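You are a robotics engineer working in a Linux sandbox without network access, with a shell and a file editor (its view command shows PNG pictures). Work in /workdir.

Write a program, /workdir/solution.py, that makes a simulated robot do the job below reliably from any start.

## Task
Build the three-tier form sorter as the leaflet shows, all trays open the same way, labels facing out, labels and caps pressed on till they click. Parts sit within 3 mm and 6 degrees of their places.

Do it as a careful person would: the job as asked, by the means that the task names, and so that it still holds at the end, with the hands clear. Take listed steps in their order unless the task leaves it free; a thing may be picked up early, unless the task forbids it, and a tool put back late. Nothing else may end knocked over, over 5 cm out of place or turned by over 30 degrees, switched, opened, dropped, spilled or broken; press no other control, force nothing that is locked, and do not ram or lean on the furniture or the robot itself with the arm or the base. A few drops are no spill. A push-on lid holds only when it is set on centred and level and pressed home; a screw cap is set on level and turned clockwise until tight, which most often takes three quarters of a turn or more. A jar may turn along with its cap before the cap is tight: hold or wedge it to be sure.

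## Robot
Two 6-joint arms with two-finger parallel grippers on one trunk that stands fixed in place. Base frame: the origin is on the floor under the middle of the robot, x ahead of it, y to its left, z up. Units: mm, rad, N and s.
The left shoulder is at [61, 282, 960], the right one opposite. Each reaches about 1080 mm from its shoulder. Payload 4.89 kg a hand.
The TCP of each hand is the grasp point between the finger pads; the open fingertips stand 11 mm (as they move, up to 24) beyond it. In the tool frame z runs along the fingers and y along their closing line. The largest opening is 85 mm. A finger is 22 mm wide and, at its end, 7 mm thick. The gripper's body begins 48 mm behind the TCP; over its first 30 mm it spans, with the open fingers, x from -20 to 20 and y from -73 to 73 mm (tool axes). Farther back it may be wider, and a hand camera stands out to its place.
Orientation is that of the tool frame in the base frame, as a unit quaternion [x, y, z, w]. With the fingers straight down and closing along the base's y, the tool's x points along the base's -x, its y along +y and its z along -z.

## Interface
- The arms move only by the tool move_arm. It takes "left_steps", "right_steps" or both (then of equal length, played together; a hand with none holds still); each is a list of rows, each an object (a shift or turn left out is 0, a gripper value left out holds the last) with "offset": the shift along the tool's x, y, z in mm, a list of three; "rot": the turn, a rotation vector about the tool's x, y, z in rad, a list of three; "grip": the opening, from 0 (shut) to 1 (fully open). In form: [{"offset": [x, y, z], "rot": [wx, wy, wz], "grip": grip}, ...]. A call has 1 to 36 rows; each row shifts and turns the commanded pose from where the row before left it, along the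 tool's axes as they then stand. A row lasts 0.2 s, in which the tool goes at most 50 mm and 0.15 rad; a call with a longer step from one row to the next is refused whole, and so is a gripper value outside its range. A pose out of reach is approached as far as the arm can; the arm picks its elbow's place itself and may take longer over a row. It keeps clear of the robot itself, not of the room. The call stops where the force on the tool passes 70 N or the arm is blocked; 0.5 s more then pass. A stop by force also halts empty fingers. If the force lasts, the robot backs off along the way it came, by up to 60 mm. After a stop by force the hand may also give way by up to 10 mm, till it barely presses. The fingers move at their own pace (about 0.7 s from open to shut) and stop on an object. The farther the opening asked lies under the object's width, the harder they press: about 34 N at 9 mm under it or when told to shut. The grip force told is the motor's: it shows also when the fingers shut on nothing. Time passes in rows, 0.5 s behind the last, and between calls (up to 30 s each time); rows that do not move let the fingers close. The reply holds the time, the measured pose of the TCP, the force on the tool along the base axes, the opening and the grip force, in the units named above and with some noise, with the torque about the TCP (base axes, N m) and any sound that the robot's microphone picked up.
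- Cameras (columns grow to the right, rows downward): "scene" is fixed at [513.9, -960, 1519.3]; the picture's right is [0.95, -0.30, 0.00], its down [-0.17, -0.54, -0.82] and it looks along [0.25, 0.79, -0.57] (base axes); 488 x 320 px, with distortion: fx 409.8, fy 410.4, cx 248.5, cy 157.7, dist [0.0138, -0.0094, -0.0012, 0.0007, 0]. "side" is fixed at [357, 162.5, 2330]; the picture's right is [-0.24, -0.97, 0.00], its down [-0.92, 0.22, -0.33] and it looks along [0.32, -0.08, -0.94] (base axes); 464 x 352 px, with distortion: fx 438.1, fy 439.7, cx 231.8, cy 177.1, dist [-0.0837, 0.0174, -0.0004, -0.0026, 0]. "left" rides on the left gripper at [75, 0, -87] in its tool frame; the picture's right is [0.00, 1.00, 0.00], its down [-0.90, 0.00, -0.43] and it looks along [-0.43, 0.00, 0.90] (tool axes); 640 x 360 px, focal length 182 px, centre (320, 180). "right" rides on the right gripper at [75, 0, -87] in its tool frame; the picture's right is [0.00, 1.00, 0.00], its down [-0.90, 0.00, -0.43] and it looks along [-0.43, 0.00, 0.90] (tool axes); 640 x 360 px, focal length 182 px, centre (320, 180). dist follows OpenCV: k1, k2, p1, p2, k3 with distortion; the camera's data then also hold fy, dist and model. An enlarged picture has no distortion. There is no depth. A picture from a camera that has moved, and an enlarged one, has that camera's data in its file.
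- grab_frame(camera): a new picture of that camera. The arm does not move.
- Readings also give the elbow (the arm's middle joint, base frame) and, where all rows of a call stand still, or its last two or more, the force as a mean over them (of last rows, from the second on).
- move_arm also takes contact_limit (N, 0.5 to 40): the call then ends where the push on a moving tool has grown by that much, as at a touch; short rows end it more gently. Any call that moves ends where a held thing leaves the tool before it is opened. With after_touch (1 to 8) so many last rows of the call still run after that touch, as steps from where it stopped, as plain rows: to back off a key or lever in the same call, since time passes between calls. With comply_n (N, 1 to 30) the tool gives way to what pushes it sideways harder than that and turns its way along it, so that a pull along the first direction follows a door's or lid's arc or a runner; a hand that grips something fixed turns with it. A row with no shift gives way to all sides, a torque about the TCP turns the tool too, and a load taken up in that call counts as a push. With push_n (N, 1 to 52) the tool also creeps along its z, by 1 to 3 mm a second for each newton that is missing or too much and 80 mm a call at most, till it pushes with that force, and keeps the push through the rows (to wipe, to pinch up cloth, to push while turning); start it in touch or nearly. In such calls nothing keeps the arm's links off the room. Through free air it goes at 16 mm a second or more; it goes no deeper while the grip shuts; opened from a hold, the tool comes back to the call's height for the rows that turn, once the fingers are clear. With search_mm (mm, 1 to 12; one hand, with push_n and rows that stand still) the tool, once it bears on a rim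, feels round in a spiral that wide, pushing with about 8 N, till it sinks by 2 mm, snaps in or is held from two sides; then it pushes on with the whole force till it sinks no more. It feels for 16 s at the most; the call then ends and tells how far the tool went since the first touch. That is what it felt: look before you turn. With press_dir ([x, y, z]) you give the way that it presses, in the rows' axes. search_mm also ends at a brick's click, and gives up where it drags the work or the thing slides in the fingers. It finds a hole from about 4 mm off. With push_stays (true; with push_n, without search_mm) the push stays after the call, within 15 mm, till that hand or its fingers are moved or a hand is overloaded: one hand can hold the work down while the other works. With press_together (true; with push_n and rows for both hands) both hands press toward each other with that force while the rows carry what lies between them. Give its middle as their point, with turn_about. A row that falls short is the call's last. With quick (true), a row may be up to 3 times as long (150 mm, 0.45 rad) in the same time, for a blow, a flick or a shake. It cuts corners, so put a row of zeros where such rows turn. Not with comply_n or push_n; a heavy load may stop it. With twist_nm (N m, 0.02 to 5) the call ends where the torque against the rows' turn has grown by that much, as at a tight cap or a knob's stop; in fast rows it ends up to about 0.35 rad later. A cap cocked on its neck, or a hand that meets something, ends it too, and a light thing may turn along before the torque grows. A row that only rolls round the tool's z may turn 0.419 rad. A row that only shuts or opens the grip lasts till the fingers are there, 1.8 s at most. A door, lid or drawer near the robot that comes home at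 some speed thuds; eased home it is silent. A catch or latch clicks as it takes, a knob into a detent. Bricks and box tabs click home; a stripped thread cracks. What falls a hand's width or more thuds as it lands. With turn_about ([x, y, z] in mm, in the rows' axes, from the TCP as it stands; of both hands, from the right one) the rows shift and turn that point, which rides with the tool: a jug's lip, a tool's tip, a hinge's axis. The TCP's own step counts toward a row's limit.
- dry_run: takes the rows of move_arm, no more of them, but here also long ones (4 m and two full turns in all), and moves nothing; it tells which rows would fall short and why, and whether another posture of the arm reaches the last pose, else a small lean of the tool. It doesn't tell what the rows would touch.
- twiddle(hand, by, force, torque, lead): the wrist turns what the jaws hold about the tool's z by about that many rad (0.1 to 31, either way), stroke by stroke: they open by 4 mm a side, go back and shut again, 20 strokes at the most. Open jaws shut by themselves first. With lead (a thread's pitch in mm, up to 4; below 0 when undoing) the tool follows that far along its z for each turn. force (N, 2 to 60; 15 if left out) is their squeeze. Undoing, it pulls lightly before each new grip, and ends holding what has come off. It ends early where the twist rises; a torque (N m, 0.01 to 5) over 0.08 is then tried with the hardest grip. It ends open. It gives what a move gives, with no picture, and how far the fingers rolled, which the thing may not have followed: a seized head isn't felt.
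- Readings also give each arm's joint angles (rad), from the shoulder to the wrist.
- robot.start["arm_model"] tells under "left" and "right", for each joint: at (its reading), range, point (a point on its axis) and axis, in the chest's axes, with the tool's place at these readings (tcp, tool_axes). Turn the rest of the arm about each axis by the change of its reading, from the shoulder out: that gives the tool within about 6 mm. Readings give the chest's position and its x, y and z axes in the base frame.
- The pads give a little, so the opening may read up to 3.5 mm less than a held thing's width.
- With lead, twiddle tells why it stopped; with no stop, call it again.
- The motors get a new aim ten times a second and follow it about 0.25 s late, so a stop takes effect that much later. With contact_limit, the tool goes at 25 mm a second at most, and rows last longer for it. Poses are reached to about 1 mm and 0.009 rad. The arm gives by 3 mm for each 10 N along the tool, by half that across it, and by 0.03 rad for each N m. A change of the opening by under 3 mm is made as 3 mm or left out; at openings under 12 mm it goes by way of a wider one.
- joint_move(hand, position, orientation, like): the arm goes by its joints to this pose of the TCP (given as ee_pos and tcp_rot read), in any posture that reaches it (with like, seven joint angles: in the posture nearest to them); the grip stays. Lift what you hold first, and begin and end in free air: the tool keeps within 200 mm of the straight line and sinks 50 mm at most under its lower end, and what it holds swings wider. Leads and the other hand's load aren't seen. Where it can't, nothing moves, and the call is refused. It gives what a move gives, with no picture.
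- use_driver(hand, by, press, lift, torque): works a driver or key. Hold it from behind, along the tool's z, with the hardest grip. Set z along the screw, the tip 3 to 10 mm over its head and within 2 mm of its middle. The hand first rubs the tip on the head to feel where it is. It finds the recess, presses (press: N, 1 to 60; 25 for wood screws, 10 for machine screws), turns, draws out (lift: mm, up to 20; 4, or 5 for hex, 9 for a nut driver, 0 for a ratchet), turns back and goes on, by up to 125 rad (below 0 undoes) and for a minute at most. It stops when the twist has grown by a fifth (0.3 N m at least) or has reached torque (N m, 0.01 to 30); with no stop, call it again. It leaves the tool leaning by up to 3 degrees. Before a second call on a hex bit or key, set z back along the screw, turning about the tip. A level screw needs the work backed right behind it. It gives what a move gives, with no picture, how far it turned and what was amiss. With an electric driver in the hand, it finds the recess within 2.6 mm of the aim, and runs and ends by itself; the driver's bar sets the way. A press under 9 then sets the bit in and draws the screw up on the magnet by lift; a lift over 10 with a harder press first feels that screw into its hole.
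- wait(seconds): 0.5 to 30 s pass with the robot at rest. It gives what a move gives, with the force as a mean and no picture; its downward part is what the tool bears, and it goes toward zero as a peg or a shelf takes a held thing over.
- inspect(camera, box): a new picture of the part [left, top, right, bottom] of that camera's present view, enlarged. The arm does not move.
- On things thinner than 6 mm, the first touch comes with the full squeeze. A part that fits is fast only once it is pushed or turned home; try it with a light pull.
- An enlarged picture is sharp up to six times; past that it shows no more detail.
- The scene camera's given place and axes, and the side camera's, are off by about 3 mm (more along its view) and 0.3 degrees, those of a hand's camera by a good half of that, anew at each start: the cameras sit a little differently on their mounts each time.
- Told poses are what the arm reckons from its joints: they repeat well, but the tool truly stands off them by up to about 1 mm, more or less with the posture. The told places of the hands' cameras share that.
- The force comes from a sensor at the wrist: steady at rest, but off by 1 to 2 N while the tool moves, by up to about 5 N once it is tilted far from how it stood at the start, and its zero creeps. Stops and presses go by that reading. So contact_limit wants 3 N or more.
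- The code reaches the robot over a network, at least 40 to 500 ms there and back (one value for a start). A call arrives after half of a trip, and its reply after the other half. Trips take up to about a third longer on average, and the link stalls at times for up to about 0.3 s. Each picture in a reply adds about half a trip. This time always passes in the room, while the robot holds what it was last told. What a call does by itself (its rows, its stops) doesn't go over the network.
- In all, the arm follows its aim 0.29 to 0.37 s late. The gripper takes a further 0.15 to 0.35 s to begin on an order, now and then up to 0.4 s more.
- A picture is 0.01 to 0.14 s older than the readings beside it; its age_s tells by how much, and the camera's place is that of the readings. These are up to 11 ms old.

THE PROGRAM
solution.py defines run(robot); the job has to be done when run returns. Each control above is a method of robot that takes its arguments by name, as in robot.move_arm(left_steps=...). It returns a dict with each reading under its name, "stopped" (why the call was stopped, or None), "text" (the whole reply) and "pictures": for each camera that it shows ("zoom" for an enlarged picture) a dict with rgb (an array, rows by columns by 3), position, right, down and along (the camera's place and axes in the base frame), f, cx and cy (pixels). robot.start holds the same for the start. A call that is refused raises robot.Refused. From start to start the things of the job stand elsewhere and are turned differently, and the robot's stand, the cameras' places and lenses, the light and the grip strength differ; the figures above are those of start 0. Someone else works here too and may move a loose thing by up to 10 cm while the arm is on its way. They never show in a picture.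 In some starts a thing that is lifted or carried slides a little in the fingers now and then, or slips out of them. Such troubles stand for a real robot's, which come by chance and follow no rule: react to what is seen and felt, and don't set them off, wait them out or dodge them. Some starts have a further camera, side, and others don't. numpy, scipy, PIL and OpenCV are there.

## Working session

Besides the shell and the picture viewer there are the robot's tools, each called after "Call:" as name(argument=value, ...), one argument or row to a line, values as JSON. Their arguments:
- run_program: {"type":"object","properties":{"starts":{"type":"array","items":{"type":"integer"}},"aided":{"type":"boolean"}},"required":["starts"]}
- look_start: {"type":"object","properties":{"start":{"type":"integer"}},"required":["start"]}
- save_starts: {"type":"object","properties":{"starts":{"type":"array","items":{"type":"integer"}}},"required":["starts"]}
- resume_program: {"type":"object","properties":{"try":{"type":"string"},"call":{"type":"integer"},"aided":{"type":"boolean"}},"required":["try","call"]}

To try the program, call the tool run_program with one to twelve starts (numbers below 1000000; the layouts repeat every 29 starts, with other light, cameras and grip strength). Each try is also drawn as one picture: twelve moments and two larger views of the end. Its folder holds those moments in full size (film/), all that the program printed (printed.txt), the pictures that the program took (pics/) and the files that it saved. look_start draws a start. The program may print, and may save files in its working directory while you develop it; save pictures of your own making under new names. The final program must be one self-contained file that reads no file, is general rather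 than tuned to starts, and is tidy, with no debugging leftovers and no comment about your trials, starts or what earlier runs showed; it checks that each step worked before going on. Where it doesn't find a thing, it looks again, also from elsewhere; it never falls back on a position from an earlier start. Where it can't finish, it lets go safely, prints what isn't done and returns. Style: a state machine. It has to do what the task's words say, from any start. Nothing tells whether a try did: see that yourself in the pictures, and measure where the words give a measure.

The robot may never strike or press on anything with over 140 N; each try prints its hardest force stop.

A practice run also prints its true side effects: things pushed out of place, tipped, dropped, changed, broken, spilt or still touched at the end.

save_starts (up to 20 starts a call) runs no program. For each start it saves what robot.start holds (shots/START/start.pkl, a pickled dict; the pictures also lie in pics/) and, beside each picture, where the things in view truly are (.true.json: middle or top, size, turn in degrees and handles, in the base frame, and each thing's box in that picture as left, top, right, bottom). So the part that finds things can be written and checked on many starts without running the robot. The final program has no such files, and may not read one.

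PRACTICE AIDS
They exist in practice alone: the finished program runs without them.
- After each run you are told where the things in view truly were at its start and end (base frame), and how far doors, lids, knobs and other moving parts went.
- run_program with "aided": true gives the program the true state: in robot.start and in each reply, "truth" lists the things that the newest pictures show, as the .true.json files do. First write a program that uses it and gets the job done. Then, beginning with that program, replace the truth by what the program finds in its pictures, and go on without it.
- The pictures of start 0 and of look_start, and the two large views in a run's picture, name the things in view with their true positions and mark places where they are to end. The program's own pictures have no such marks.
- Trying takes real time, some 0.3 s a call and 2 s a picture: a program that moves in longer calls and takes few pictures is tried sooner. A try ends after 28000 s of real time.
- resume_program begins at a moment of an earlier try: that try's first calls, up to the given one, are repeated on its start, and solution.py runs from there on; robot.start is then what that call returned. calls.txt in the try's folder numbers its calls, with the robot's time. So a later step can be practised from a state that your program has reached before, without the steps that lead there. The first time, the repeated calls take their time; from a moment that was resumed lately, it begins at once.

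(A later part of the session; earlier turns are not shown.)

Call:
run_program(
  starts=[149,150,151,152,153,154,155,156,157,158,159,160],
)

```text
start 149: the program ran to its end; ended at 980 s after 536 calls; force stops 0; side effects: none; picture: runs/046_start149/film.png
truly, at the start (base frame, mm): blue form tray middle [849.0, 73.0, 758.0], turned -89.0 degrees; riser middle [668.0, 447.0, 784.0], turned -85.0 degrees; riser middle [725.0, -317.0, 784.0], turned -85.0 degrees; riser middle [714.0, 451.0, 784.0], turned -85.0 degrees; riser middle [897.0, 467.0, 784.0], turned -85.0 degrees; green form tray middle [795.0, 307.0, 766.0], turned -85.0 degrees; riser middle [771.0, -313.0, 784.0], turned -85.0 degrees; riser middle [760.0, 455.0, 784.0], turned -85.0 degrees; riser middle [954.0, -298.0, 784.0], turned -85.0 degrees; riser middle [817.0, -309.0, 784.0], turned -85.0 degrees; red form tray middle [827.0, -158.0, 766.0], turned -85.0 degrees; divider middle [843.0, -357.0, 768.0], turned 5.0 degrees; blue label clip middle [1072.0, 452.0, 746.0], turned -16.0 degrees; green label clip middle [878.0, 560.0, 750.0], turned -28.0 degrees; red label clip middle [658.0, 535.0, 751.0], turned 55.0 degrees; corner cap middle [806.0, 459.0, 767.0], turned -175.0 degrees
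truly, at the end (base frame, mm): blue form tray middle [850.0, 73.0, 758.0], turned -89.0 degrees; riser middle [760.0, 162.0, 872.0], turned 171.0 degrees; riser middle [763.0, -20.0, 872.0], turned 11.0 degrees; riser middle [939.0, 165.0, 872.0], turned 51.0 degrees; riser middle [939.0, 166.0, 796.0], turned 150.0 degrees; green form tray middle [851.0, 73.0, 834.0], turned -89.0 degrees; riser middle [762.0, -19.0, 796.0], turned -29.0 degrees; riser middle [759.0, 163.0, 796.0], turned -148.0 degrees; riser middle [942.0, -16.0, 796.0], turned -89.0 degrees; riser middle [943.0, -16.0, 872.0], turned -150.0 degrees; red form tray middle [851.0, 73.0, 910.0], turned -89.0 degrees; divider middle [921.0, 73.0, 916.0], turned 91.0 degrees; blue label clip middle [735.0, 72.0, 766.0], turned -89.0 degrees; green label clip middle [736.0, 71.0, 842.0], turned -89.0 degrees; red label clip middle [736.0, 71.0, 918.0], turned -89.0 degrees; corner cap middle [940.0, 165.0, 931.0], turned -19.0 degrees
Done: blue label
Done: rear left riser on the blue tray
Done: rear right riser on the blue tray
Done: front left riser on the blue tray
Done: front right riser on the blue tray
Done: green tray
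Done: green label
Done: rear left riser on the green tray
Done: rear right riser on the green tray
Done: front left riser on the green tray
Done: front right riser on the green tray
Done: red tray
Done: divider
Done: red label
Done: rear left cap on the red tray
Done: rear right cap on the red tray
Done: front left cap on the red tray
Done: front right cap on the red tray
The sorter is built.

start 150: the program ran to its end; ended at 1068 s after 566 calls; force stops 0; side effects: none; picture: runs/046_start150/film.png
truly, at the start (base frame, mm): blue form tray middle [787.0, 52.0, 758.0], turned -83.0 degrees; riser middle [644.0, 425.0, 784.0], turned -85.0 degrees; riser middle [713.0, -342.0, 784.0], turned -85.0 degrees; riser middle [690.0, 429.0, 784.0], turned -85.0 degrees; riser middle [874.0, 446.0, 784.0], turned -85.0 degrees; green form tray middle [773.0, 301.0, 766.0], turned -79.0 degrees; riser middle [759.0, -338.0, 784.0], turned -85.0 degrees; riser middle [736.0, 433.0, 784.0], turned -85.0 degrees; riser middle [942.0, -321.0, 784.0], turned -85.0 degrees; riser middle [805.0, -334.0, 784.0], turned -85.0 degrees; red form tray middle [814.0, -182.0, 766.0], turned -85.0 degrees; divider middle [832.0, -381.0, 768.0], turned 5.0 degrees; blue label clip middle [844.0, 493.0, 758.0], turned 5.0 degrees; green label clip middle [624.0, 514.0, 751.0], turned 115.0 degrees; red label clip middle [707.0, 509.0, 754.0], turned 84.0 degrees; corner cap middle [951.0, 292.0, 749.0], turned -131.0 degrees
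truly, at the end (base frame, mm): blue form tray middle [788.0, 52.0, 758.0], turned -84.0 degrees; riser middle [689.0, 132.0, 872.0], turned 157.0 degrees; riser middle [709.0, -48.0, 796.0], turned -24.0 degrees; riser middle [689.0, 133.0, 796.0], turned 116.0 degrees; riser middle [868.0, 153.0, 796.0], turned -64.0 degrees; green form tray middle [789.0, 52.0, 834.0], turned -83.0 degrees; riser middle [710.0, -49.0, 872.0], turned 17.0 degrees; riser middle [868.0, 153.0, 872.0], turned -63.0 degrees; riser middle [888.0, -28.0, 796.0], turned -63.0 degrees; riser middle [889.0, -28.0, 872.0], turned 136.0 degrees; red form tray middle [789.0, 52.0, 910.0], turned -83.0 degrees; divider middle [858.0, 60.0, 916.0], turned 97.0 degrees; blue label clip middle [674.0, 40.0, 766.0], turned -84.0 degrees; green label clip middle [675.0, 39.0, 842.0], turned -83.0 degrees; red label clip middle [675.0, 38.0, 918.0], turned -83.0 degrees; corner cap middle [710.0, -49.0, 931.0], turned -125.0 degrees
Done: blue label
Done: rear left riser on the blue tray
Done: rear right riser on the blue tray
Done: front left riser on the blue tray
Done: front right riser on the blue tray
Done: green tray
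Done: green label
Done: rear left riser on the green tray
Done: rear right riser on the green tray
Done: front left riser on the green tray
Done: front right riser on the green tray
Done: red tray
Done: divider
Done: red label
Done: rear left cap on the red tray
Done: rear right cap on the red tray
Done: front left cap on the red tray
Done: front right cap on the red tray
The sorter is built.

start 151: the program ran to its end; ended at 1256 s after 589 calls; force stops 0; side effects: none; picture: runs/046_start151/film.png
truly, at the start (base frame, mm): blue form tray middle [823.0, -32.0, 758.0], turned -92.0 degrees; riser middle [695.0, 362.0, 784.0], turned -90.0 degrees; riser middle [683.0, -411.0, 784.0], turned -91.0 degrees; riser middle [741.0, 362.0, 784.0], turned -90.0 degrees; riser middle [925.0, 361.0, 784.0], turned -90.0 degrees; green form tray middle [810.0, 211.0, 766.0], turned -90.0 degrees; riser middle [729.0, -411.0, 784.0], turned -91.0 degrees; riser middle [787.0, 362.0, 784.0], turned -90.0 degrees; riser middle [913.0, -415.0, 784.0], turned -91.0 degrees; riser middle [775.0, -412.0, 784.0], turned -91.0 degrees; red form tray middle [801.0, -263.0, 766.0], turned -91.0 degrees; divider middle [798.0, -463.0, 768.0], turned -1.0 degrees; blue label clip middle [1009.0, 271.0, 746.0], turned 42.0 degrees; green label clip middle [900.0, 443.0, 753.0], turned -139.0 degrees; red label clip middle [735.0, 410.0, 754.0], turned -66.0 degrees; corner cap middle [878.0, 393.0, 757.0], turned -115.0 degrees
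truly, at the end (base frame, mm): blue form tray middle [825.0, -32.0, 758.0], turned -92.0 degrees; riser middle [739.0, 63.0, 872.0], turned 147.0 degrees; riser middle [732.0, -119.0, 872.0], turned 7.0 degrees; riser middle [739.0, 63.0, 796.0], turned 107.0 degrees; riser middle [918.0, 56.0, 796.0], turned 148.0 degrees; green form tray middle [825.0, -31.0, 834.0], turned -92.0 degrees; riser middle [731.0, -119.0, 796.0], turned -38.0 degrees; riser middle [919.0, 56.0, 872.0], turned 67.0 degrees; riser middle [912.0, -126.0, 796.0], turned -71.0 degrees; riser middle [912.0, -126.0, 872.0], turned 148.0 degrees; red form tray middle [825.0, -32.0, 910.0], turned -92.0 degrees; divider middle [895.0, -34.0, 916.0], turned -92.0 degrees; blue label clip middle [710.0, -27.0, 766.0], turned -92.0 degrees; green label clip middle [711.0, -27.0, 842.0], turned -92.0 degrees; red label clip middle [711.0, -27.0, 918.0], turned -92.0 degrees; corner cap middle [739.0, 63.0, 931.0], turned -98.0 degrees
Done: blue label
Done: rear left riser on the blue tray
Done: rear right riser on the blue tray
Done: front left riser on the blue tray
Done: front right riser on the blue tray
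Done: green tray
Done: green label
Done: rear left riser on the green tray
Done: rear right riser on the green tray
Done: front left riser on the green tray
Done: front right riser on the green tray
Done: red tray
Setback: the right arm fell short: stopped in row 4 (right hand): the held thing left the tool; the commanded pose is now the measured one
The divider has slipped out of the right hand
Done: divider
Setback: the left arm fell short: stopped in row 13 (left hand): the held thing left the tool; the commanded pose is now the measured one
The red label has slipped out of the left hand
Done: red label
Done: rear left cap on the red tray
Done: rear right cap on the red tray
Setback: the left arm fell short: stopped in row 22 (left hand): the held thing left the tool; the commanded pose is now the measured one
The cap has slipped out of the left hand
Done: front left cap on the red tray
Done: front right cap on the red tray
The sorter is built.

start 152: the program ran to its end; ended at 953 s after 332 calls; force stops 0; side effects: none; picture: runs/046_start152/film.png
truly, at the start (base frame, mm): blue form tray middle [843.0, -8.0, 758.0], turned -88.0 degrees; riser middle [718.0, 381.0, 784.0], turned -91.0 degrees; riser middle [745.0, -414.0, 784.0], turned -86.0 degrees; riser middle [764.0, 381.0, 784.0], turned -91.0 degrees; riser middle [948.0, 378.0, 784.0], turned -91.0 degrees; green form tray middle [831.0, 230.0, 766.0], turned -91.0 degrees; riser middle [791.0, -411.0, 784.0], turned -86.0 degrees; riser middle [810.0, 380.0, 784.0], turned -91.0 degrees; riser middle [974.0, -399.0, 784.0], turned -86.0 degrees; riser middle [836.0, -408.0, 784.0], turned -86.0 degrees; red form tray middle [850.0, -257.0, 766.0], turned -86.0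 degrees; divider middle [863.0, -456.0, 768.0], turned 4.0 degrees; blue label clip middle [1084.0, 367.0, 746.0], turned 25.0 degrees; green label clip middle [864.0, 462.0, 751.0], turned 177.0 degrees; red label clip middle [707.0, 426.0, 754.0], turned 25.0 degrees; corner cap middle [1013.0, 348.0, 749.0], turned 38.0 degrees
truly, at the end (base frame, mm): blue form tray middle [843.0, -8.0, 758.0], turned -88.0 degrees; riser middle [718.0, 381.0, 784.0], turned -91.0 degrees; riser middle [745.0, -414.0, 784.0], turned -86.0 degrees; riser middle [764.0, 381.0, 784.0], turned -91.0 degrees; riser middle [948.0, 378.0, 784.0], turned -91.0 degrees; green form tray middle [831.0, 230.0, 766.0], turned -91.0 degrees; riser middle [791.0, -411.0, 784.0], turned -86.0 degrees; riser middle [810.0, 380.0, 784.0], turned -91.0 degrees; riser middle [974.0, -399.0, 784.0], turned -86.0 degrees; riser middle [836.0, -408.0, 784.0], turned -86.0 degrees; red form tray middle [850.0, -257.0, 766.0], turned -86.0 degrees; divider middle [863.0, -456.0, 768.0], turned 4.0 degrees; blue label clip middle [1150.0, 312.0, 746.0], turned 21.0 degrees; green label clip middle [864.0, 462.0, 751.0], turned 177.0 degrees; red label clip middle [707.0, 426.0, 754.0], turned 25.0 degrees; corner cap middle [1013.0, 348.0, 749.0], turned 38.0 degrees
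Setback: the blue label is not where it was
Setback: no way is found to take the blue label
Setback: no way is found to take the blue label
Setback: no way is found to take the blue label
Setback: no way is found to take the blue label
Setback: no way is found to take the blue label
Setback: no way is found to take the blue label
Setback: no way is found to take the blue label
Setback: no way is found to take the blue label
Setback: no way is found to take the blue label
Setback: no way is found to take the blue label
Setback: no way is found to take the blue label
Setback: no way is found to take the blue label
Not done: blue label, rear left riser on the blue tray, rear right riser on the blue tray, front left riser on the blue tray, front right riser on the blue tray, green tray, green label, rear left riser on the green tray, rear right riser on the green tray, front left riser on the green tray, front right riser on the green tray, red tray, divider, red label, rear left cap on the red tray, rear right cap on the red tray, front left cap on the red tray, front right cap on the red tray

start 153: the program ran to its end; ended at 1058 s after 594 calls; force stops 0; side effects: none; picture: runs/046_start153/film.png
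truly, at the start (base frame, mm): blue form tray middle [808.0, -33.0, 758.0], turned -96.0 degrees; riser middle [671.0, 361.0, 784.0], turned -93.0 degrees; riser middle [668.0, -450.0, 784.0], turned -83.0 degrees; riser middle [717.0, 359.0, 784.0], turned -93.0 degrees; riser middle [900.0, 349.0, 784.0], turned -93.0 degrees; green form tray middle [777.0, 205.0, 766.0], turned -93.0 degrees; riser middle [713.0, -444.0, 784.0], turned -83.0 degrees; riser middle [763.0, 356.0, 784.0], turned -93.0 degrees; riser middle [896.0, -422.0, 784.0], turned -83.0 degrees; riser middle [759.0, -439.0, 784.0], turned -83.0 degrees; red form tray middle [764.0, -287.0, 766.0], turned -83.0 degrees; divider middle [788.0, -486.0, 768.0], turned 7.0 degrees; blue label clip middle [1038.0, 262.0, 746.0], turned 97.0 degrees; green label clip middle [674.0, 430.0, 754.0], turned 1.0 degrees; red label clip middle [788.0, 405.0, 758.0], turned -3.0 degrees; corner cap middle [956.0, 231.0, 749.0], turned 94.0 degrees
truly, at the end (base frame, mm): blue form tray middle [809.0, -33.0, 758.0], turned -95.0 degrees; riser middle [729.0, 66.0, 872.0], turned 165.0 degrees; riser middle [712.0, -115.0, 872.0], turned 5.0 degrees; riser middle [728.0, 66.0, 796.0], turned 105.0 degrees; riser middle [907.0, 49.0, 796.0], turned 147.0 degrees; green form tray middle [809.0, -33.0, 834.0], turned -95.0 degrees; riser middle [711.0, -115.0, 796.0], turned -36.0 degrees; riser middle [890.0, -132.0, 796.0], turned 25.0 degrees; riser middle [891.0, -131.0, 872.0], turned -156.0 degrees; red form tray middle [810.0, -32.0, 910.0], turned -95.0 degrees; divider middle [879.0, -39.0, 916.0], turned -95.0 degrees; blue label clip middle [695.0, -22.0, 766.0], turned -95.0 degrees; green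 label clip middle [695.0, -22.0, 842.0], turned -95.0 degrees; red label clip middle [695.0, -22.0, 918.0], turned -95.0 degrees; corner cap middle [712.0, -115.0, 931.0], turned -163.0 degrees; corner cap middle [891.0, -131.0, 931.0], turned -5.0 degrees
Done: blue label
Done: rear left riser on the blue tray
Done: rear right riser on the blue tray
Done: front left riser on the blue tray
Done: front right riser on the blue tray
Done: green tray
Done: green label
Done: rear left riser on the green tray
Done: rear right riser on the green tray
Done: front left riser on the green tray
Done: front right riser on the green tray
Done: red tray
Done: divider
Setback: the left arm fell short: stopped in row 6 (left hand): the held thing left the tool; the commanded pose is now the measured one
The red label has slipped out of the left hand
Done: red label
Setback: the left arm fell short: stopped in row 17 (left hand): the held thing left the tool; the commanded pose is now the measured one
The cap has slipped out of the left hand
Done: rear left cap on the red tray
Done: rear right cap on the red tray
Done: front left cap on the red tray
Done: front right cap on the red tray
The sorter is built.

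start 154: the program ran to its end; ended at 1169 s after 615 calls; force stops 0; side effects: none; picture: runs/046_start154/film.png
truly, at the start (base frame, mm): blue form tray middle [831.0, -102.0, 758.0], turned -86.0 degrees; riser middle [715.0, 300.0, 784.0], turned -94.0 degrees; riser middle [650.0, -493.0, 784.0], turned -90.0 degrees; riser middle [761.0, 296.0, 784.0], turned -94.0 degrees; riser middle [945.0, 283.0, 784.0], turned -94.0 degrees; green form tray middle [819.0, 142.0, 766.0], turned -94.0 degrees; riser middle [696.0, -493.0, 784.0], turned -90.0 degrees; riser middle [807.0, 293.0, 784.0], turned -94.0 degrees; riser middle [880.0, -494.0, 784.0], turned -90.0 degrees; riser middle [742.0, -493.0, 784.0], turned -90.0 degrees; red form tray middle [765.0, -343.0, 766.0], turned -90.0 degrees; divider middle [764.0, -543.0, 768.0], turned 0.0 degrees; blue label clip middle [1058.0, 214.0, 746.0], turned -98.0 degrees; green label clip middle [766.0, 360.0, 754.0], turned 39.0 degrees; red label clip middle [686.0, 383.0, 746.0], turned 38.0 degrees; corner cap middle [893.0, 257.0, 757.0], turned -167.0 degrees
truly, at the end (base frame, mm): blue form tray middle [832.0, -102.0, 758.0], turned -86.0 degrees; riser middle [736.0, -17.0, 796.0], turned -147.0 degrees; riser middle [749.0, -198.0, 872.0], turned 173.0 degrees; riser middle [737.0, -17.0, 872.0], turned -107.0 degrees; riser middle [915.0, -5.0, 796.0], turned 150.0 degrees; green form tray middle [832.0, -102.0, 834.0], turned -86.0 degrees; riser middle [928.0, -187.0, 872.0], turned 154.0 degrees; riser middle [916.0, -5.0, 872.0], turned 73.0 degrees; riser middle [928.0, -187.0, 796.0], turned 14.0 degrees; riser middle [749.0, -199.0, 796.0], turned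 54.0 degrees; red form tray middle [832.0, -102.0, 910.0], turned -86.0 degrees; divider middle [902.0, -98.0, 916.0], turned -86.0 degrees; blue label clip middle [717.0, -110.0, 766.0], turned -86.0 degrees; green label clip middle [717.0, -110.0, 842.0], turned -86.0 degrees; red label clip middle [718.0, -110.0, 918.0], turned -86.0 degrees; corner cap middle [916.0, -5.0, 931.0], turned 113.0 degrees
Done: blue label
Done: rear left riser on the blue tray
Done: rear right riser on the blue tray
Done: front left riser on the blue tray
Done: front right riser on the blue tray
Done: green tray
Done: green label
Done: rear left riser on the green tray
Done: rear right riser on the green tray
Done: front left riser on the green tray
Done: front right riser on the green tray
Done: red tray
Done: divider
Setback: the left arm fell short: stopped in row 8 (left hand): the held thing left the tool; the commanded pose is now the measured one
The red label has slipped out of the left hand
Done: red label
Done: rear left cap on the red tray
Done: rear right cap on the red tray
Done: front left cap on the red tray
Done: front right cap on the red tray
The sorter is built.

start 155: the program ran to its end; ended at 1058 s after 552 calls; force stops 0; side effects: none; picture: runs/046_start155/film.png
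truly, at the start (base frame, mm): blue form tray middle [832.0, -6.0, 758.0], turned -89.0 degrees; riser middle [722.0, 409.0, 784.0], turned -94.0 degrees; riser middle [701.0, -383.0, 784.0], turned -92.0 degrees; riser middle [768.0, 406.0, 784.0], turned -94.0 degrees; riser middle [952.0, 394.0, 784.0], turned -94.0 degrees; green form tray middle [827.0, 252.0, 766.0], turned -94.0 degrees; riser middle [747.0, -385.0, 784.0], turned -92.0 degrees; riser middle [814.0, 403.0, 784.0], turned -94.0 degrees; riser middle [931.0, -392.0, 784.0], turned -92.0 degrees; riser middle [793.0, -387.0, 784.0], turned -92.0 degrees; red form tray middle [822.0, -238.0, 766.0], turned -92.0 degrees; divider middle [814.0, -438.0, 768.0], turned -2.0 degrees; blue label clip middle [1077.0, 301.0, 746.0], turned -107.0 degrees; green label clip middle [772.0, 466.0, 754.0], turned -34.0 degrees; red label clip middle [878.0, 464.0, 754.0], turned 80.0 degrees; corner cap middle [995.0, 411.0, 749.0], turned -150.0 degrees
truly, at the end (base frame, mm): blue form tray middle [832.0, -7.0, 758.0], turned -89.0 degrees; riser middle [742.0, 83.0, 796.0], turned -146.0 degrees; riser middle [744.0, -99.0, 872.0], turned 11.0 degrees; riser middle [742.0, 83.0, 872.0], turned 171.0 degrees; riser middle [921.0, 85.0, 796.0], turned 151.0 degrees; green form tray middle [833.0, -7.0, 834.0], turned -89.0 degrees; riser middle [744.0, -99.0, 796.0], turned -30.0 degrees; riser middle [922.0, 85.0, 872.0], turned 71.0 degrees; riser middle [923.0, -97.0, 796.0], turned -63.0 degrees; riser middle [924.0, -97.0, 872.0], turned 130.0 degrees; red form tray middle [833.0, -7.0, 910.0], turned -89.0 degrees; divider middle [903.0, -6.0, 916.0], turned 91.0 degrees; blue label clip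 middle [717.0, -8.0, 766.0], turned -89.0 degrees; green label clip middle [718.0, -8.0, 842.0], turned -89.0 degrees; red label clip middle [719.0, -8.0, 918.0], turned -89.0 degrees; corner cap middle [742.0, 83.0, 931.0], turned 108.0 degrees
Done: blue label
Done: rear left riser on the blue tray
Done: rear right riser on the blue tray
Done: front left riser on the blue tray
Done: front right riser on the blue tray
Done: green tray
Done: green label
Done: rear left riser on the green tray
Done: rear right riser on the green tray
Done: front left riser on the green tray
Done: front right riser on the green tray
Done: red tray
Setback: the right arm fell short: stopped in row 25 (right hand): the held thing left the tool; the commanded pose is now the measured one
The divider has slipped out of the right hand
Done: divider
Done: red label
Done: rear left cap on the red tray
Done: rear right cap on the red tray
Done: front left cap on the red tray
Done: front right cap on the red tray
The sorter is built.

start 156: the program ran to its end; ended at 939 s after 517 calls; force stops 0; side effects: none; picture: runs/046_start156/film.png
truly, at the start (base frame, mm): blue form tray middle [807.0, 130.0, 758.0], turned -86.0 degrees; riser middle [640.0, 518.0, 784.0], turned -90.0 degrees; riser middle [690.0, -263.0, 784.0], turned -85.0 degrees; riser middle [686.0, 518.0, 784.0], turned -90.0 degrees; riser middle [870.0, 519.0, 784.0], turned -90.0 degrees; green form tray middle [756.0, 368.0, 766.0], turned -90.0 degrees; riser middle [735.0, -260.0, 784.0], turned -85.0 degrees; riser middle [732.0, 518.0, 784.0], turned -90.0 degrees; riser middle [919.0, -244.0, 784.0], turned -85.0 degrees; riser middle [781.0, -256.0, 784.0], turned -85.0 degrees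; red form tray middle [791.0, -104.0, 766.0], turned -85.0 degrees; divider middle [808.0, -304.0, 768.0], turned 5.0 degrees; blue label clip middle [869.0, 570.0, 754.0], turned -153.0 degrees; green label clip middle [808.0, 599.0, 753.0], turned 86.0 degrees; red label clip middle [755.0, 568.0, 758.0], turned 0.0 degrees; corner cap middle [968.0, 471.0, 749.0], turned 34.0 degrees
truly, at the end (base frame, mm): blue form tray middle [807.0, 131.0, 758.0], turned -86.0 degrees; riser middle [713.0, 216.0, 872.0], turned 174.0 degrees; riser middle [724.0, 34.0, 872.0], turned -106.0 degrees; riser middle [893.0, 227.0, 872.0], turned -107.0 degrees; riser middle [892.0, 227.0, 796.0], turned -67.0 degrees; green form tray middle [808.0, 130.0, 834.0], turned -86.0 degrees; riser middle [724.0, 34.0, 796.0], turned -147.0 degrees; riser middle [712.0, 216.0, 796.0], turned -126.0 degrees; riser middle [903.0, 46.0, 796.0], turned -87.0 degrees; riser middle [904.0, 45.0, 872.0], turned -167.0 degrees; red form tray middle [808.0, 130.0, 910.0], turned -86.0 degrees; divider middle [878.0, 134.0, 916.0], turned 94.0 degrees; blue label clip middle [693.0, 123.0, 766.0], turned -86.0 degrees; green label clip middle [693.0, 123.0, 842.0], turned -86.0 degrees; red label clip middle [694.0, 123.0, 918.0], turned -86.0 degrees; corner cap middle [713.0, 215.0, 931.0], turned 31.0 degrees
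Done: blue label
Done: rear left riser on the blue tray
Done: rear right riser on the blue tray
Done: front left riser on the blue tray
Done: front right riser on the blue tray
Done: green tray
Done: green label
Done: rear left riser on the green tray
Done: rear right riser on the green tray
Done: front left riser on the green tray
Done: front right riser on the green tray
Done: red tray
Setback: the divider does not go in
Done: divider
Done: red label
Done: rear left cap on the red tray
Done: rear right cap on the red tray
Done: front left cap on the red tray
Done: front right cap on the red tray
The sorter is built.

start 157: the program ran to its end; ended at 1120 s after 573 calls; force stops 0; side effects: none; picture: runs/046_start157/film.png
truly, at the start (base frame, mm): blue form tray middle [858.0, 0.0, 758.0], turned -94.0 degrees; riser middle [739.0, 398.0, 784.0], turned -95.0 degrees; riser middle [687.0, -374.0, 784.0], turned -91.0 degrees; riser middle [785.0, 394.0, 784.0], turned -95.0 degrees; riser middle [968.0, 377.0, 784.0], turned -95.0 degrees; green form tray middle [840.0, 238.0, 766.0], turned -95.0 degrees; riser middle [733.0, -375.0, 784.0], turned -91.0 degrees; riser middle [830.0, 389.0, 784.0], turned -95.0 degrees; riser middle [917.0, -379.0, 784.0], turned -91.0 degrees; riser middle [779.0, -376.0, 784.0], turned -91.0 degrees; red form tray middle [805.0, -226.0, 766.0], turned -91.0 degrees; divider middle [801.0, -426.0, 768.0], turned -1.0 degrees; blue label clip middle [947.0, 429.0, 758.0], turned -5.0 degrees; green label clip middle [729.0, 454.0, 754.0], turned -42.0 degrees; red label clip middle [858.0, 437.0, 758.0], turned -5.0 degrees; corner cap middle [876.0, 385.0, 767.0], turned 175.0 degrees
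truly, at the end (base frame, mm): blue form tray middle [858.0, -1.0, 758.0], turned -94.0 degrees; riser middle [775.0, 96.0, 872.0], turned 167.0 degrees; riser middle [763.0, -85.0, 872.0], turned 6.0 degrees; riser middle [774.0, 96.0, 796.0], turned 106.0 degrees; riser middle [954.0, 84.0, 796.0], turned 167.0 degrees; green form tray middle [858.0, -1.0, 834.0], turned -94.0 degrees; riser middle [942.0, -97.0, 872.0], turned 126.0 degrees; riser middle [954.0, 84.0, 872.0], turned -133.0 degrees; riser middle [942.0, -97.0, 796.0], turned -73.0 degrees; riser middle [762.0, -86.0, 796.0], turned -34.0 degrees; red form tray middle [858.0, -1.0, 910.0], turned -94.0 degrees; divider middle [928.0, -5.0, 916.0], turned 86.0 degrees; blue label clip middle [743.0, 7.0, 766.0], turned -94.0 degrees; green label clip middle [744.0, 7.0, 842.0], turned -94.0 degrees; red label clip middle [744.0, 7.0, 918.0], turned -94.0 degrees; corner cap middle [954.0, 85.0, 931.0], turned 77.0 degrees
Done: blue label
Done: rear left riser on the blue tray
Done: rear right riser on the blue tray
Done: front left riser on the blue tray
Done: front right riser on the blue tray
Done: green tray
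Done: green label
Done: rear left riser on the green tray
Done: rear right riser on the green tray
Done: front left riser on the green tray
Done: front right riser on the green tray
Done: red tray
Done: divider
Done: red label
Done: rear left cap on the red tray
Setback: the cap is not where it was
Done: rear right cap on the red tray
Done: front left cap on the red tray
Done: front right cap on the red tray
The sorter is built.

start 158: the program ran to its end; ended at 1224 s after 560 calls; force stops 0; side effects: none; picture: runs/046_start158/film.png
truly, at the start (base frame, mm): blue form tray middle [803.0, 27.0, 758.0], turned -93.0 degrees; riser middle [661.0, 406.0, 784.0], turned -87.0 degrees; riser middle [702.0, -363.0, 784.0], turned -89.0 degrees; riser middle [707.0, 408.0, 784.0], turned -87.0 degrees; riser middle [891.0, 416.0, 784.0], turned -87.0 degrees; green form tray middle [782.0, 261.0, 766.0], turned -87.0 degrees; riser middle [748.0, -362.0, 784.0], turned -89.0 degrees; riser middle [753.0, 410.0, 784.0], turned -87.0 degrees; riser middle [932.0, -357.0, 784.0], turned -89.0 degrees; riser middle [794.0, -361.0, 784.0], turned -89.0 degrees; red form tray middle [813.0, -210.0, 766.0], turned -89.0 degrees; divider middle [818.0, -410.0, 768.0], turned 1.0 degrees; blue label clip middle [1008.0, 450.0, 746.0], turned -56.0 degrees; green label clip middle [855.0, 487.0, 754.0], turned 121.0 degrees; red label clip middle [707.0, 494.0, 751.0], turned -158.0 degrees; corner cap middle [793.0, 382.0, 757.0], turned -78.0 degrees
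truly, at the end (base frame, mm): blue form tray middle [804.0, 27.0, 758.0], turned -93.0 degrees; riser middle [720.0, 123.0, 872.0], turned 167.0 degrees; riser middle [710.0, -59.0, 796.0], turned -34.0 degrees; riser middle [720.0, 122.0, 796.0], turned -151.0 degrees; riser middle [899.0, 113.0, 796.0], turned 147.0 degrees; green form tray middle [804.0, 27.0, 834.0], turned -93.0 degrees; riser middle [710.0, -59.0, 872.0], turned -54.0 degrees; riser middle [900.0, 112.0, 872.0], turned 47.0 degrees; riser middle [889.0, -69.0, 796.0], turned -73.0 degrees; riser middle [890.0, -69.0, 872.0], turned 147.0 degrees; red form tray middle [805.0, 27.0, 910.0], turned -93.0 degrees; divider middle [875.0, 22.0, 916.0], turned 87.0 degrees; blue label clip middle [689.0, 33.0, 766.0], turned -93.0 degrees; green label clip middle [690.0, 33.0, 842.0], turned -93.0 degrees; red label clip middle [690.0, 33.0, 918.0], turned -93.0 degrees; corner cap middle [720.0, 123.0, 931.0], turned 102.0 degrees
Done: blue label
Done: rear left riser on the blue tray
Done: rear right riser on the blue tray
Done: front left riser on the blue tray
Done: front right riser on the blue tray
Done: green tray
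Done: green label
Done: rear left riser on the green tray
Done: rear right riser on the green tray
Done: front left riser on the green tray
Done: front right riser on the green tray
Done: red tray
Done: divider
Done: red label
Done: rear left cap on the red tray
Done: rear right cap on the red tray
Done: front left cap on the red tray
Done: front right cap on the red tray
The sorter is built.

start 159: the program ran to its end; ended at 1093 s after 570 calls; force stops 0; side effects: none; picture: runs/046_start159/film.png
truly, at the start (base frame, mm): blue form tray middle [818.0, 1.0, 758.0], turned -89.0 degrees; riser middle [673.0, 383.0, 784.0], turned -90.0 degrees; riser middle [681.0, -376.0, 784.0], turned -93.0 degrees; riser middle [719.0, 382.0, 784.0], turned -90.0 degrees; riser middle [903.0, 382.0, 784.0], turned -90.0 degrees; green form tray middle [788.0, 232.0, 766.0], turned -90.0 degrees; riser middle [727.0, -378.0, 784.0], turned -93.0 degrees; riser middle [765.0, 382.0, 784.0], turned -90.0 degrees; riser middle [911.0, -387.0, 784.0], turned -93.0 degrees; riser middle [773.0, -380.0, 784.0], turned -93.0 degrees; red form tray middle [803.0, -232.0, 766.0], turned -93.0 degrees; divider middle [793.0, -431.0, 768.0], turned -3.0 degrees; blue label clip middle [1068.0, 283.0, 746.0], turned -140.0 degrees; green label clip middle [637.0, 462.0, 751.0], turned 115.0 degrees; red label clip middle [732.0, 437.0, 754.0], turned 24.0 degrees; corner cap middle [956.0, 226.0, 749.0], turned -49.0 degrees
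truly, at the end (base frame, mm): blue form tray middle [818.0, 1.0, 758.0], turned -88.0 degrees; riser middle [726.0, 89.0, 872.0], turned 152.0 degrees; riser middle [732.0, -93.0, 872.0], turned -8.0 degrees; riser middle [726.0, 89.0, 796.0], turned 111.0 degrees; riser middle [906.0, 94.0, 796.0], turned 152.0 degrees; green form tray middle [819.0, 1.0, 834.0], turned -88.0 degrees; riser middle [732.0, -93.0, 796.0], turned -29.0 degrees; riser middle [906.0, 95.0, 872.0], turned 32.0 degrees; riser middle [911.0, -88.0, 796.0], turned -68.0 degrees; riser middle [912.0, -87.0, 872.0], turned 72.0 degrees; red form tray middle [819.0, 1.0, 910.0], turned -88.0 degrees; divider middle [889.0, 3.0, 916.0], turned 92.0 degrees; blue label clip middle [704.0, -3.0, 766.0], turned -88.0 degrees; green label clip middle [704.0, -3.0, 842.0], turned -88.0 degrees; red label clip middle [704.0, -3.0, 918.0], turned -88.0 degrees; corner cap middle [732.0, -93.0, 931.0], turned 131.0 degrees
Done: blue label
Done: rear left riser on the blue tray
Done: rear right riser on the blue tray
Done: front left riser on the blue tray
Done: front right riser on the blue tray
Done: green tray
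Done: green label
Done: rear left riser on the green tray
Done: rear right riser on the green tray
Done: front left riser on the green tray
Done: front right riser on the green tray
Done: red tray
Done: divider
Done: red label
Done: rear left cap on the red tray
Done: rear right cap on the red tray
Done: front left cap on the red tray
Done: front right cap on the red tray
The sorter is built.

start 160: the program ran to its end; ended at 1343 s after 648 calls; force stops 0; side effects: none; picture: runs/046_start160/film.png
truly, at the start (base frame, mm): blue form tray middle [863.0, 35.0, 758.0], turned 90.0 degrees; riser middle [665.0, 404.0, 784.0], turned -87.0 degrees; riser middle [706.0, -365.0, 784.0], turned -87.0 degrees; riser middle [711.0, 406.0, 784.0], turned -87.0 degrees; riser middle [894.0, 416.0, 784.0], turned -87.0 degrees; green form tray middle [825.0, 271.0, 766.0], turned 96.0 degrees; riser middle [752.0, -363.0, 784.0], turned -87.0 degrees; riser middle [757.0, 408.0, 784.0], turned -87.0 degrees; riser middle [936.0, -353.0, 784.0], turned -87.0 degrees; riser middle [798.0, -360.0, 784.0], turned -87.0 degrees; red form tray middle [813.0, -209.0, 766.0], turned -87.0 degrees; divider middle [824.0, -409.0, 768.0], turned 3.0 degrees; blue label clip middle [1004.0, 297.0, 746.0], turned 162.0 degrees; green label clip middle [669.0, 466.0, 754.0], turned -164.0 degrees; red label clip middle [850.0, 485.0, 754.0], turned 143.0 degrees; corner cap middle [932.0, 448.0, 752.0], turned 10.0 degrees
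truly, at the end (base frame, mm): blue form tray middle [864.0, 35.0, 758.0], turned 90.0 degrees; riser middle [955.0, 125.0, 872.0], turned 70.0 degrees; riser middle [953.0, -57.0, 872.0], turned 169.0 degrees; riser middle [775.0, 127.0, 872.0], turned -150.0 degrees; riser middle [954.0, 125.0, 796.0], turned 170.0 degrees; green form tray middle [864.0, 35.0, 834.0], turned 89.0 degrees; riser middle [773.0, -56.0, 796.0], turned -31.0 degrees; riser middle [774.0, 127.0, 796.0], turned -150.0 degrees; riser middle [952.0, -57.0, 796.0], turned -90.0 degrees; riser middle [773.0, -55.0, 872.0], turned 9.0 degrees; red form tray middle [864.0, 35.0, 910.0], turned 89.0 degrees; divider middle [794.0, 36.0, 916.0], turned 89.0 degrees; blue label clip middle [978.0, 34.0, 766.0], turned 90.0 degrees; green label clip middle [979.0, 34.0, 842.0], turned 89.0 degrees; red label clip middle [979.0, 33.0, 918.0], turned 89.0 degrees; corner cap middle [955.0, 125.0, 931.0], turned 128.0 degrees
Setback: the blue label was not gripped as meant
Done: blue label
Done: rear left riser on the blue tray
Done: rear right riser on the blue tray
Done: front left riser on the blue tray
Done: front right riser on the blue tray
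Done: green tray
Setback: the left arm finds no free way
Done: green label
Done: rear left riser on the green tray
Done: rear right riser on the green tray
Done: front left riser on the green tray
Done: front right riser on the green tray
Done: red tray
Done: divider
Setback: the red label does not go in
Done: red label
Done: rear left cap on the red tray
Done: rear right cap on the red tray
Done: front left cap on the red tray
Done: front right cap on the red tray
The sorter is built.
```

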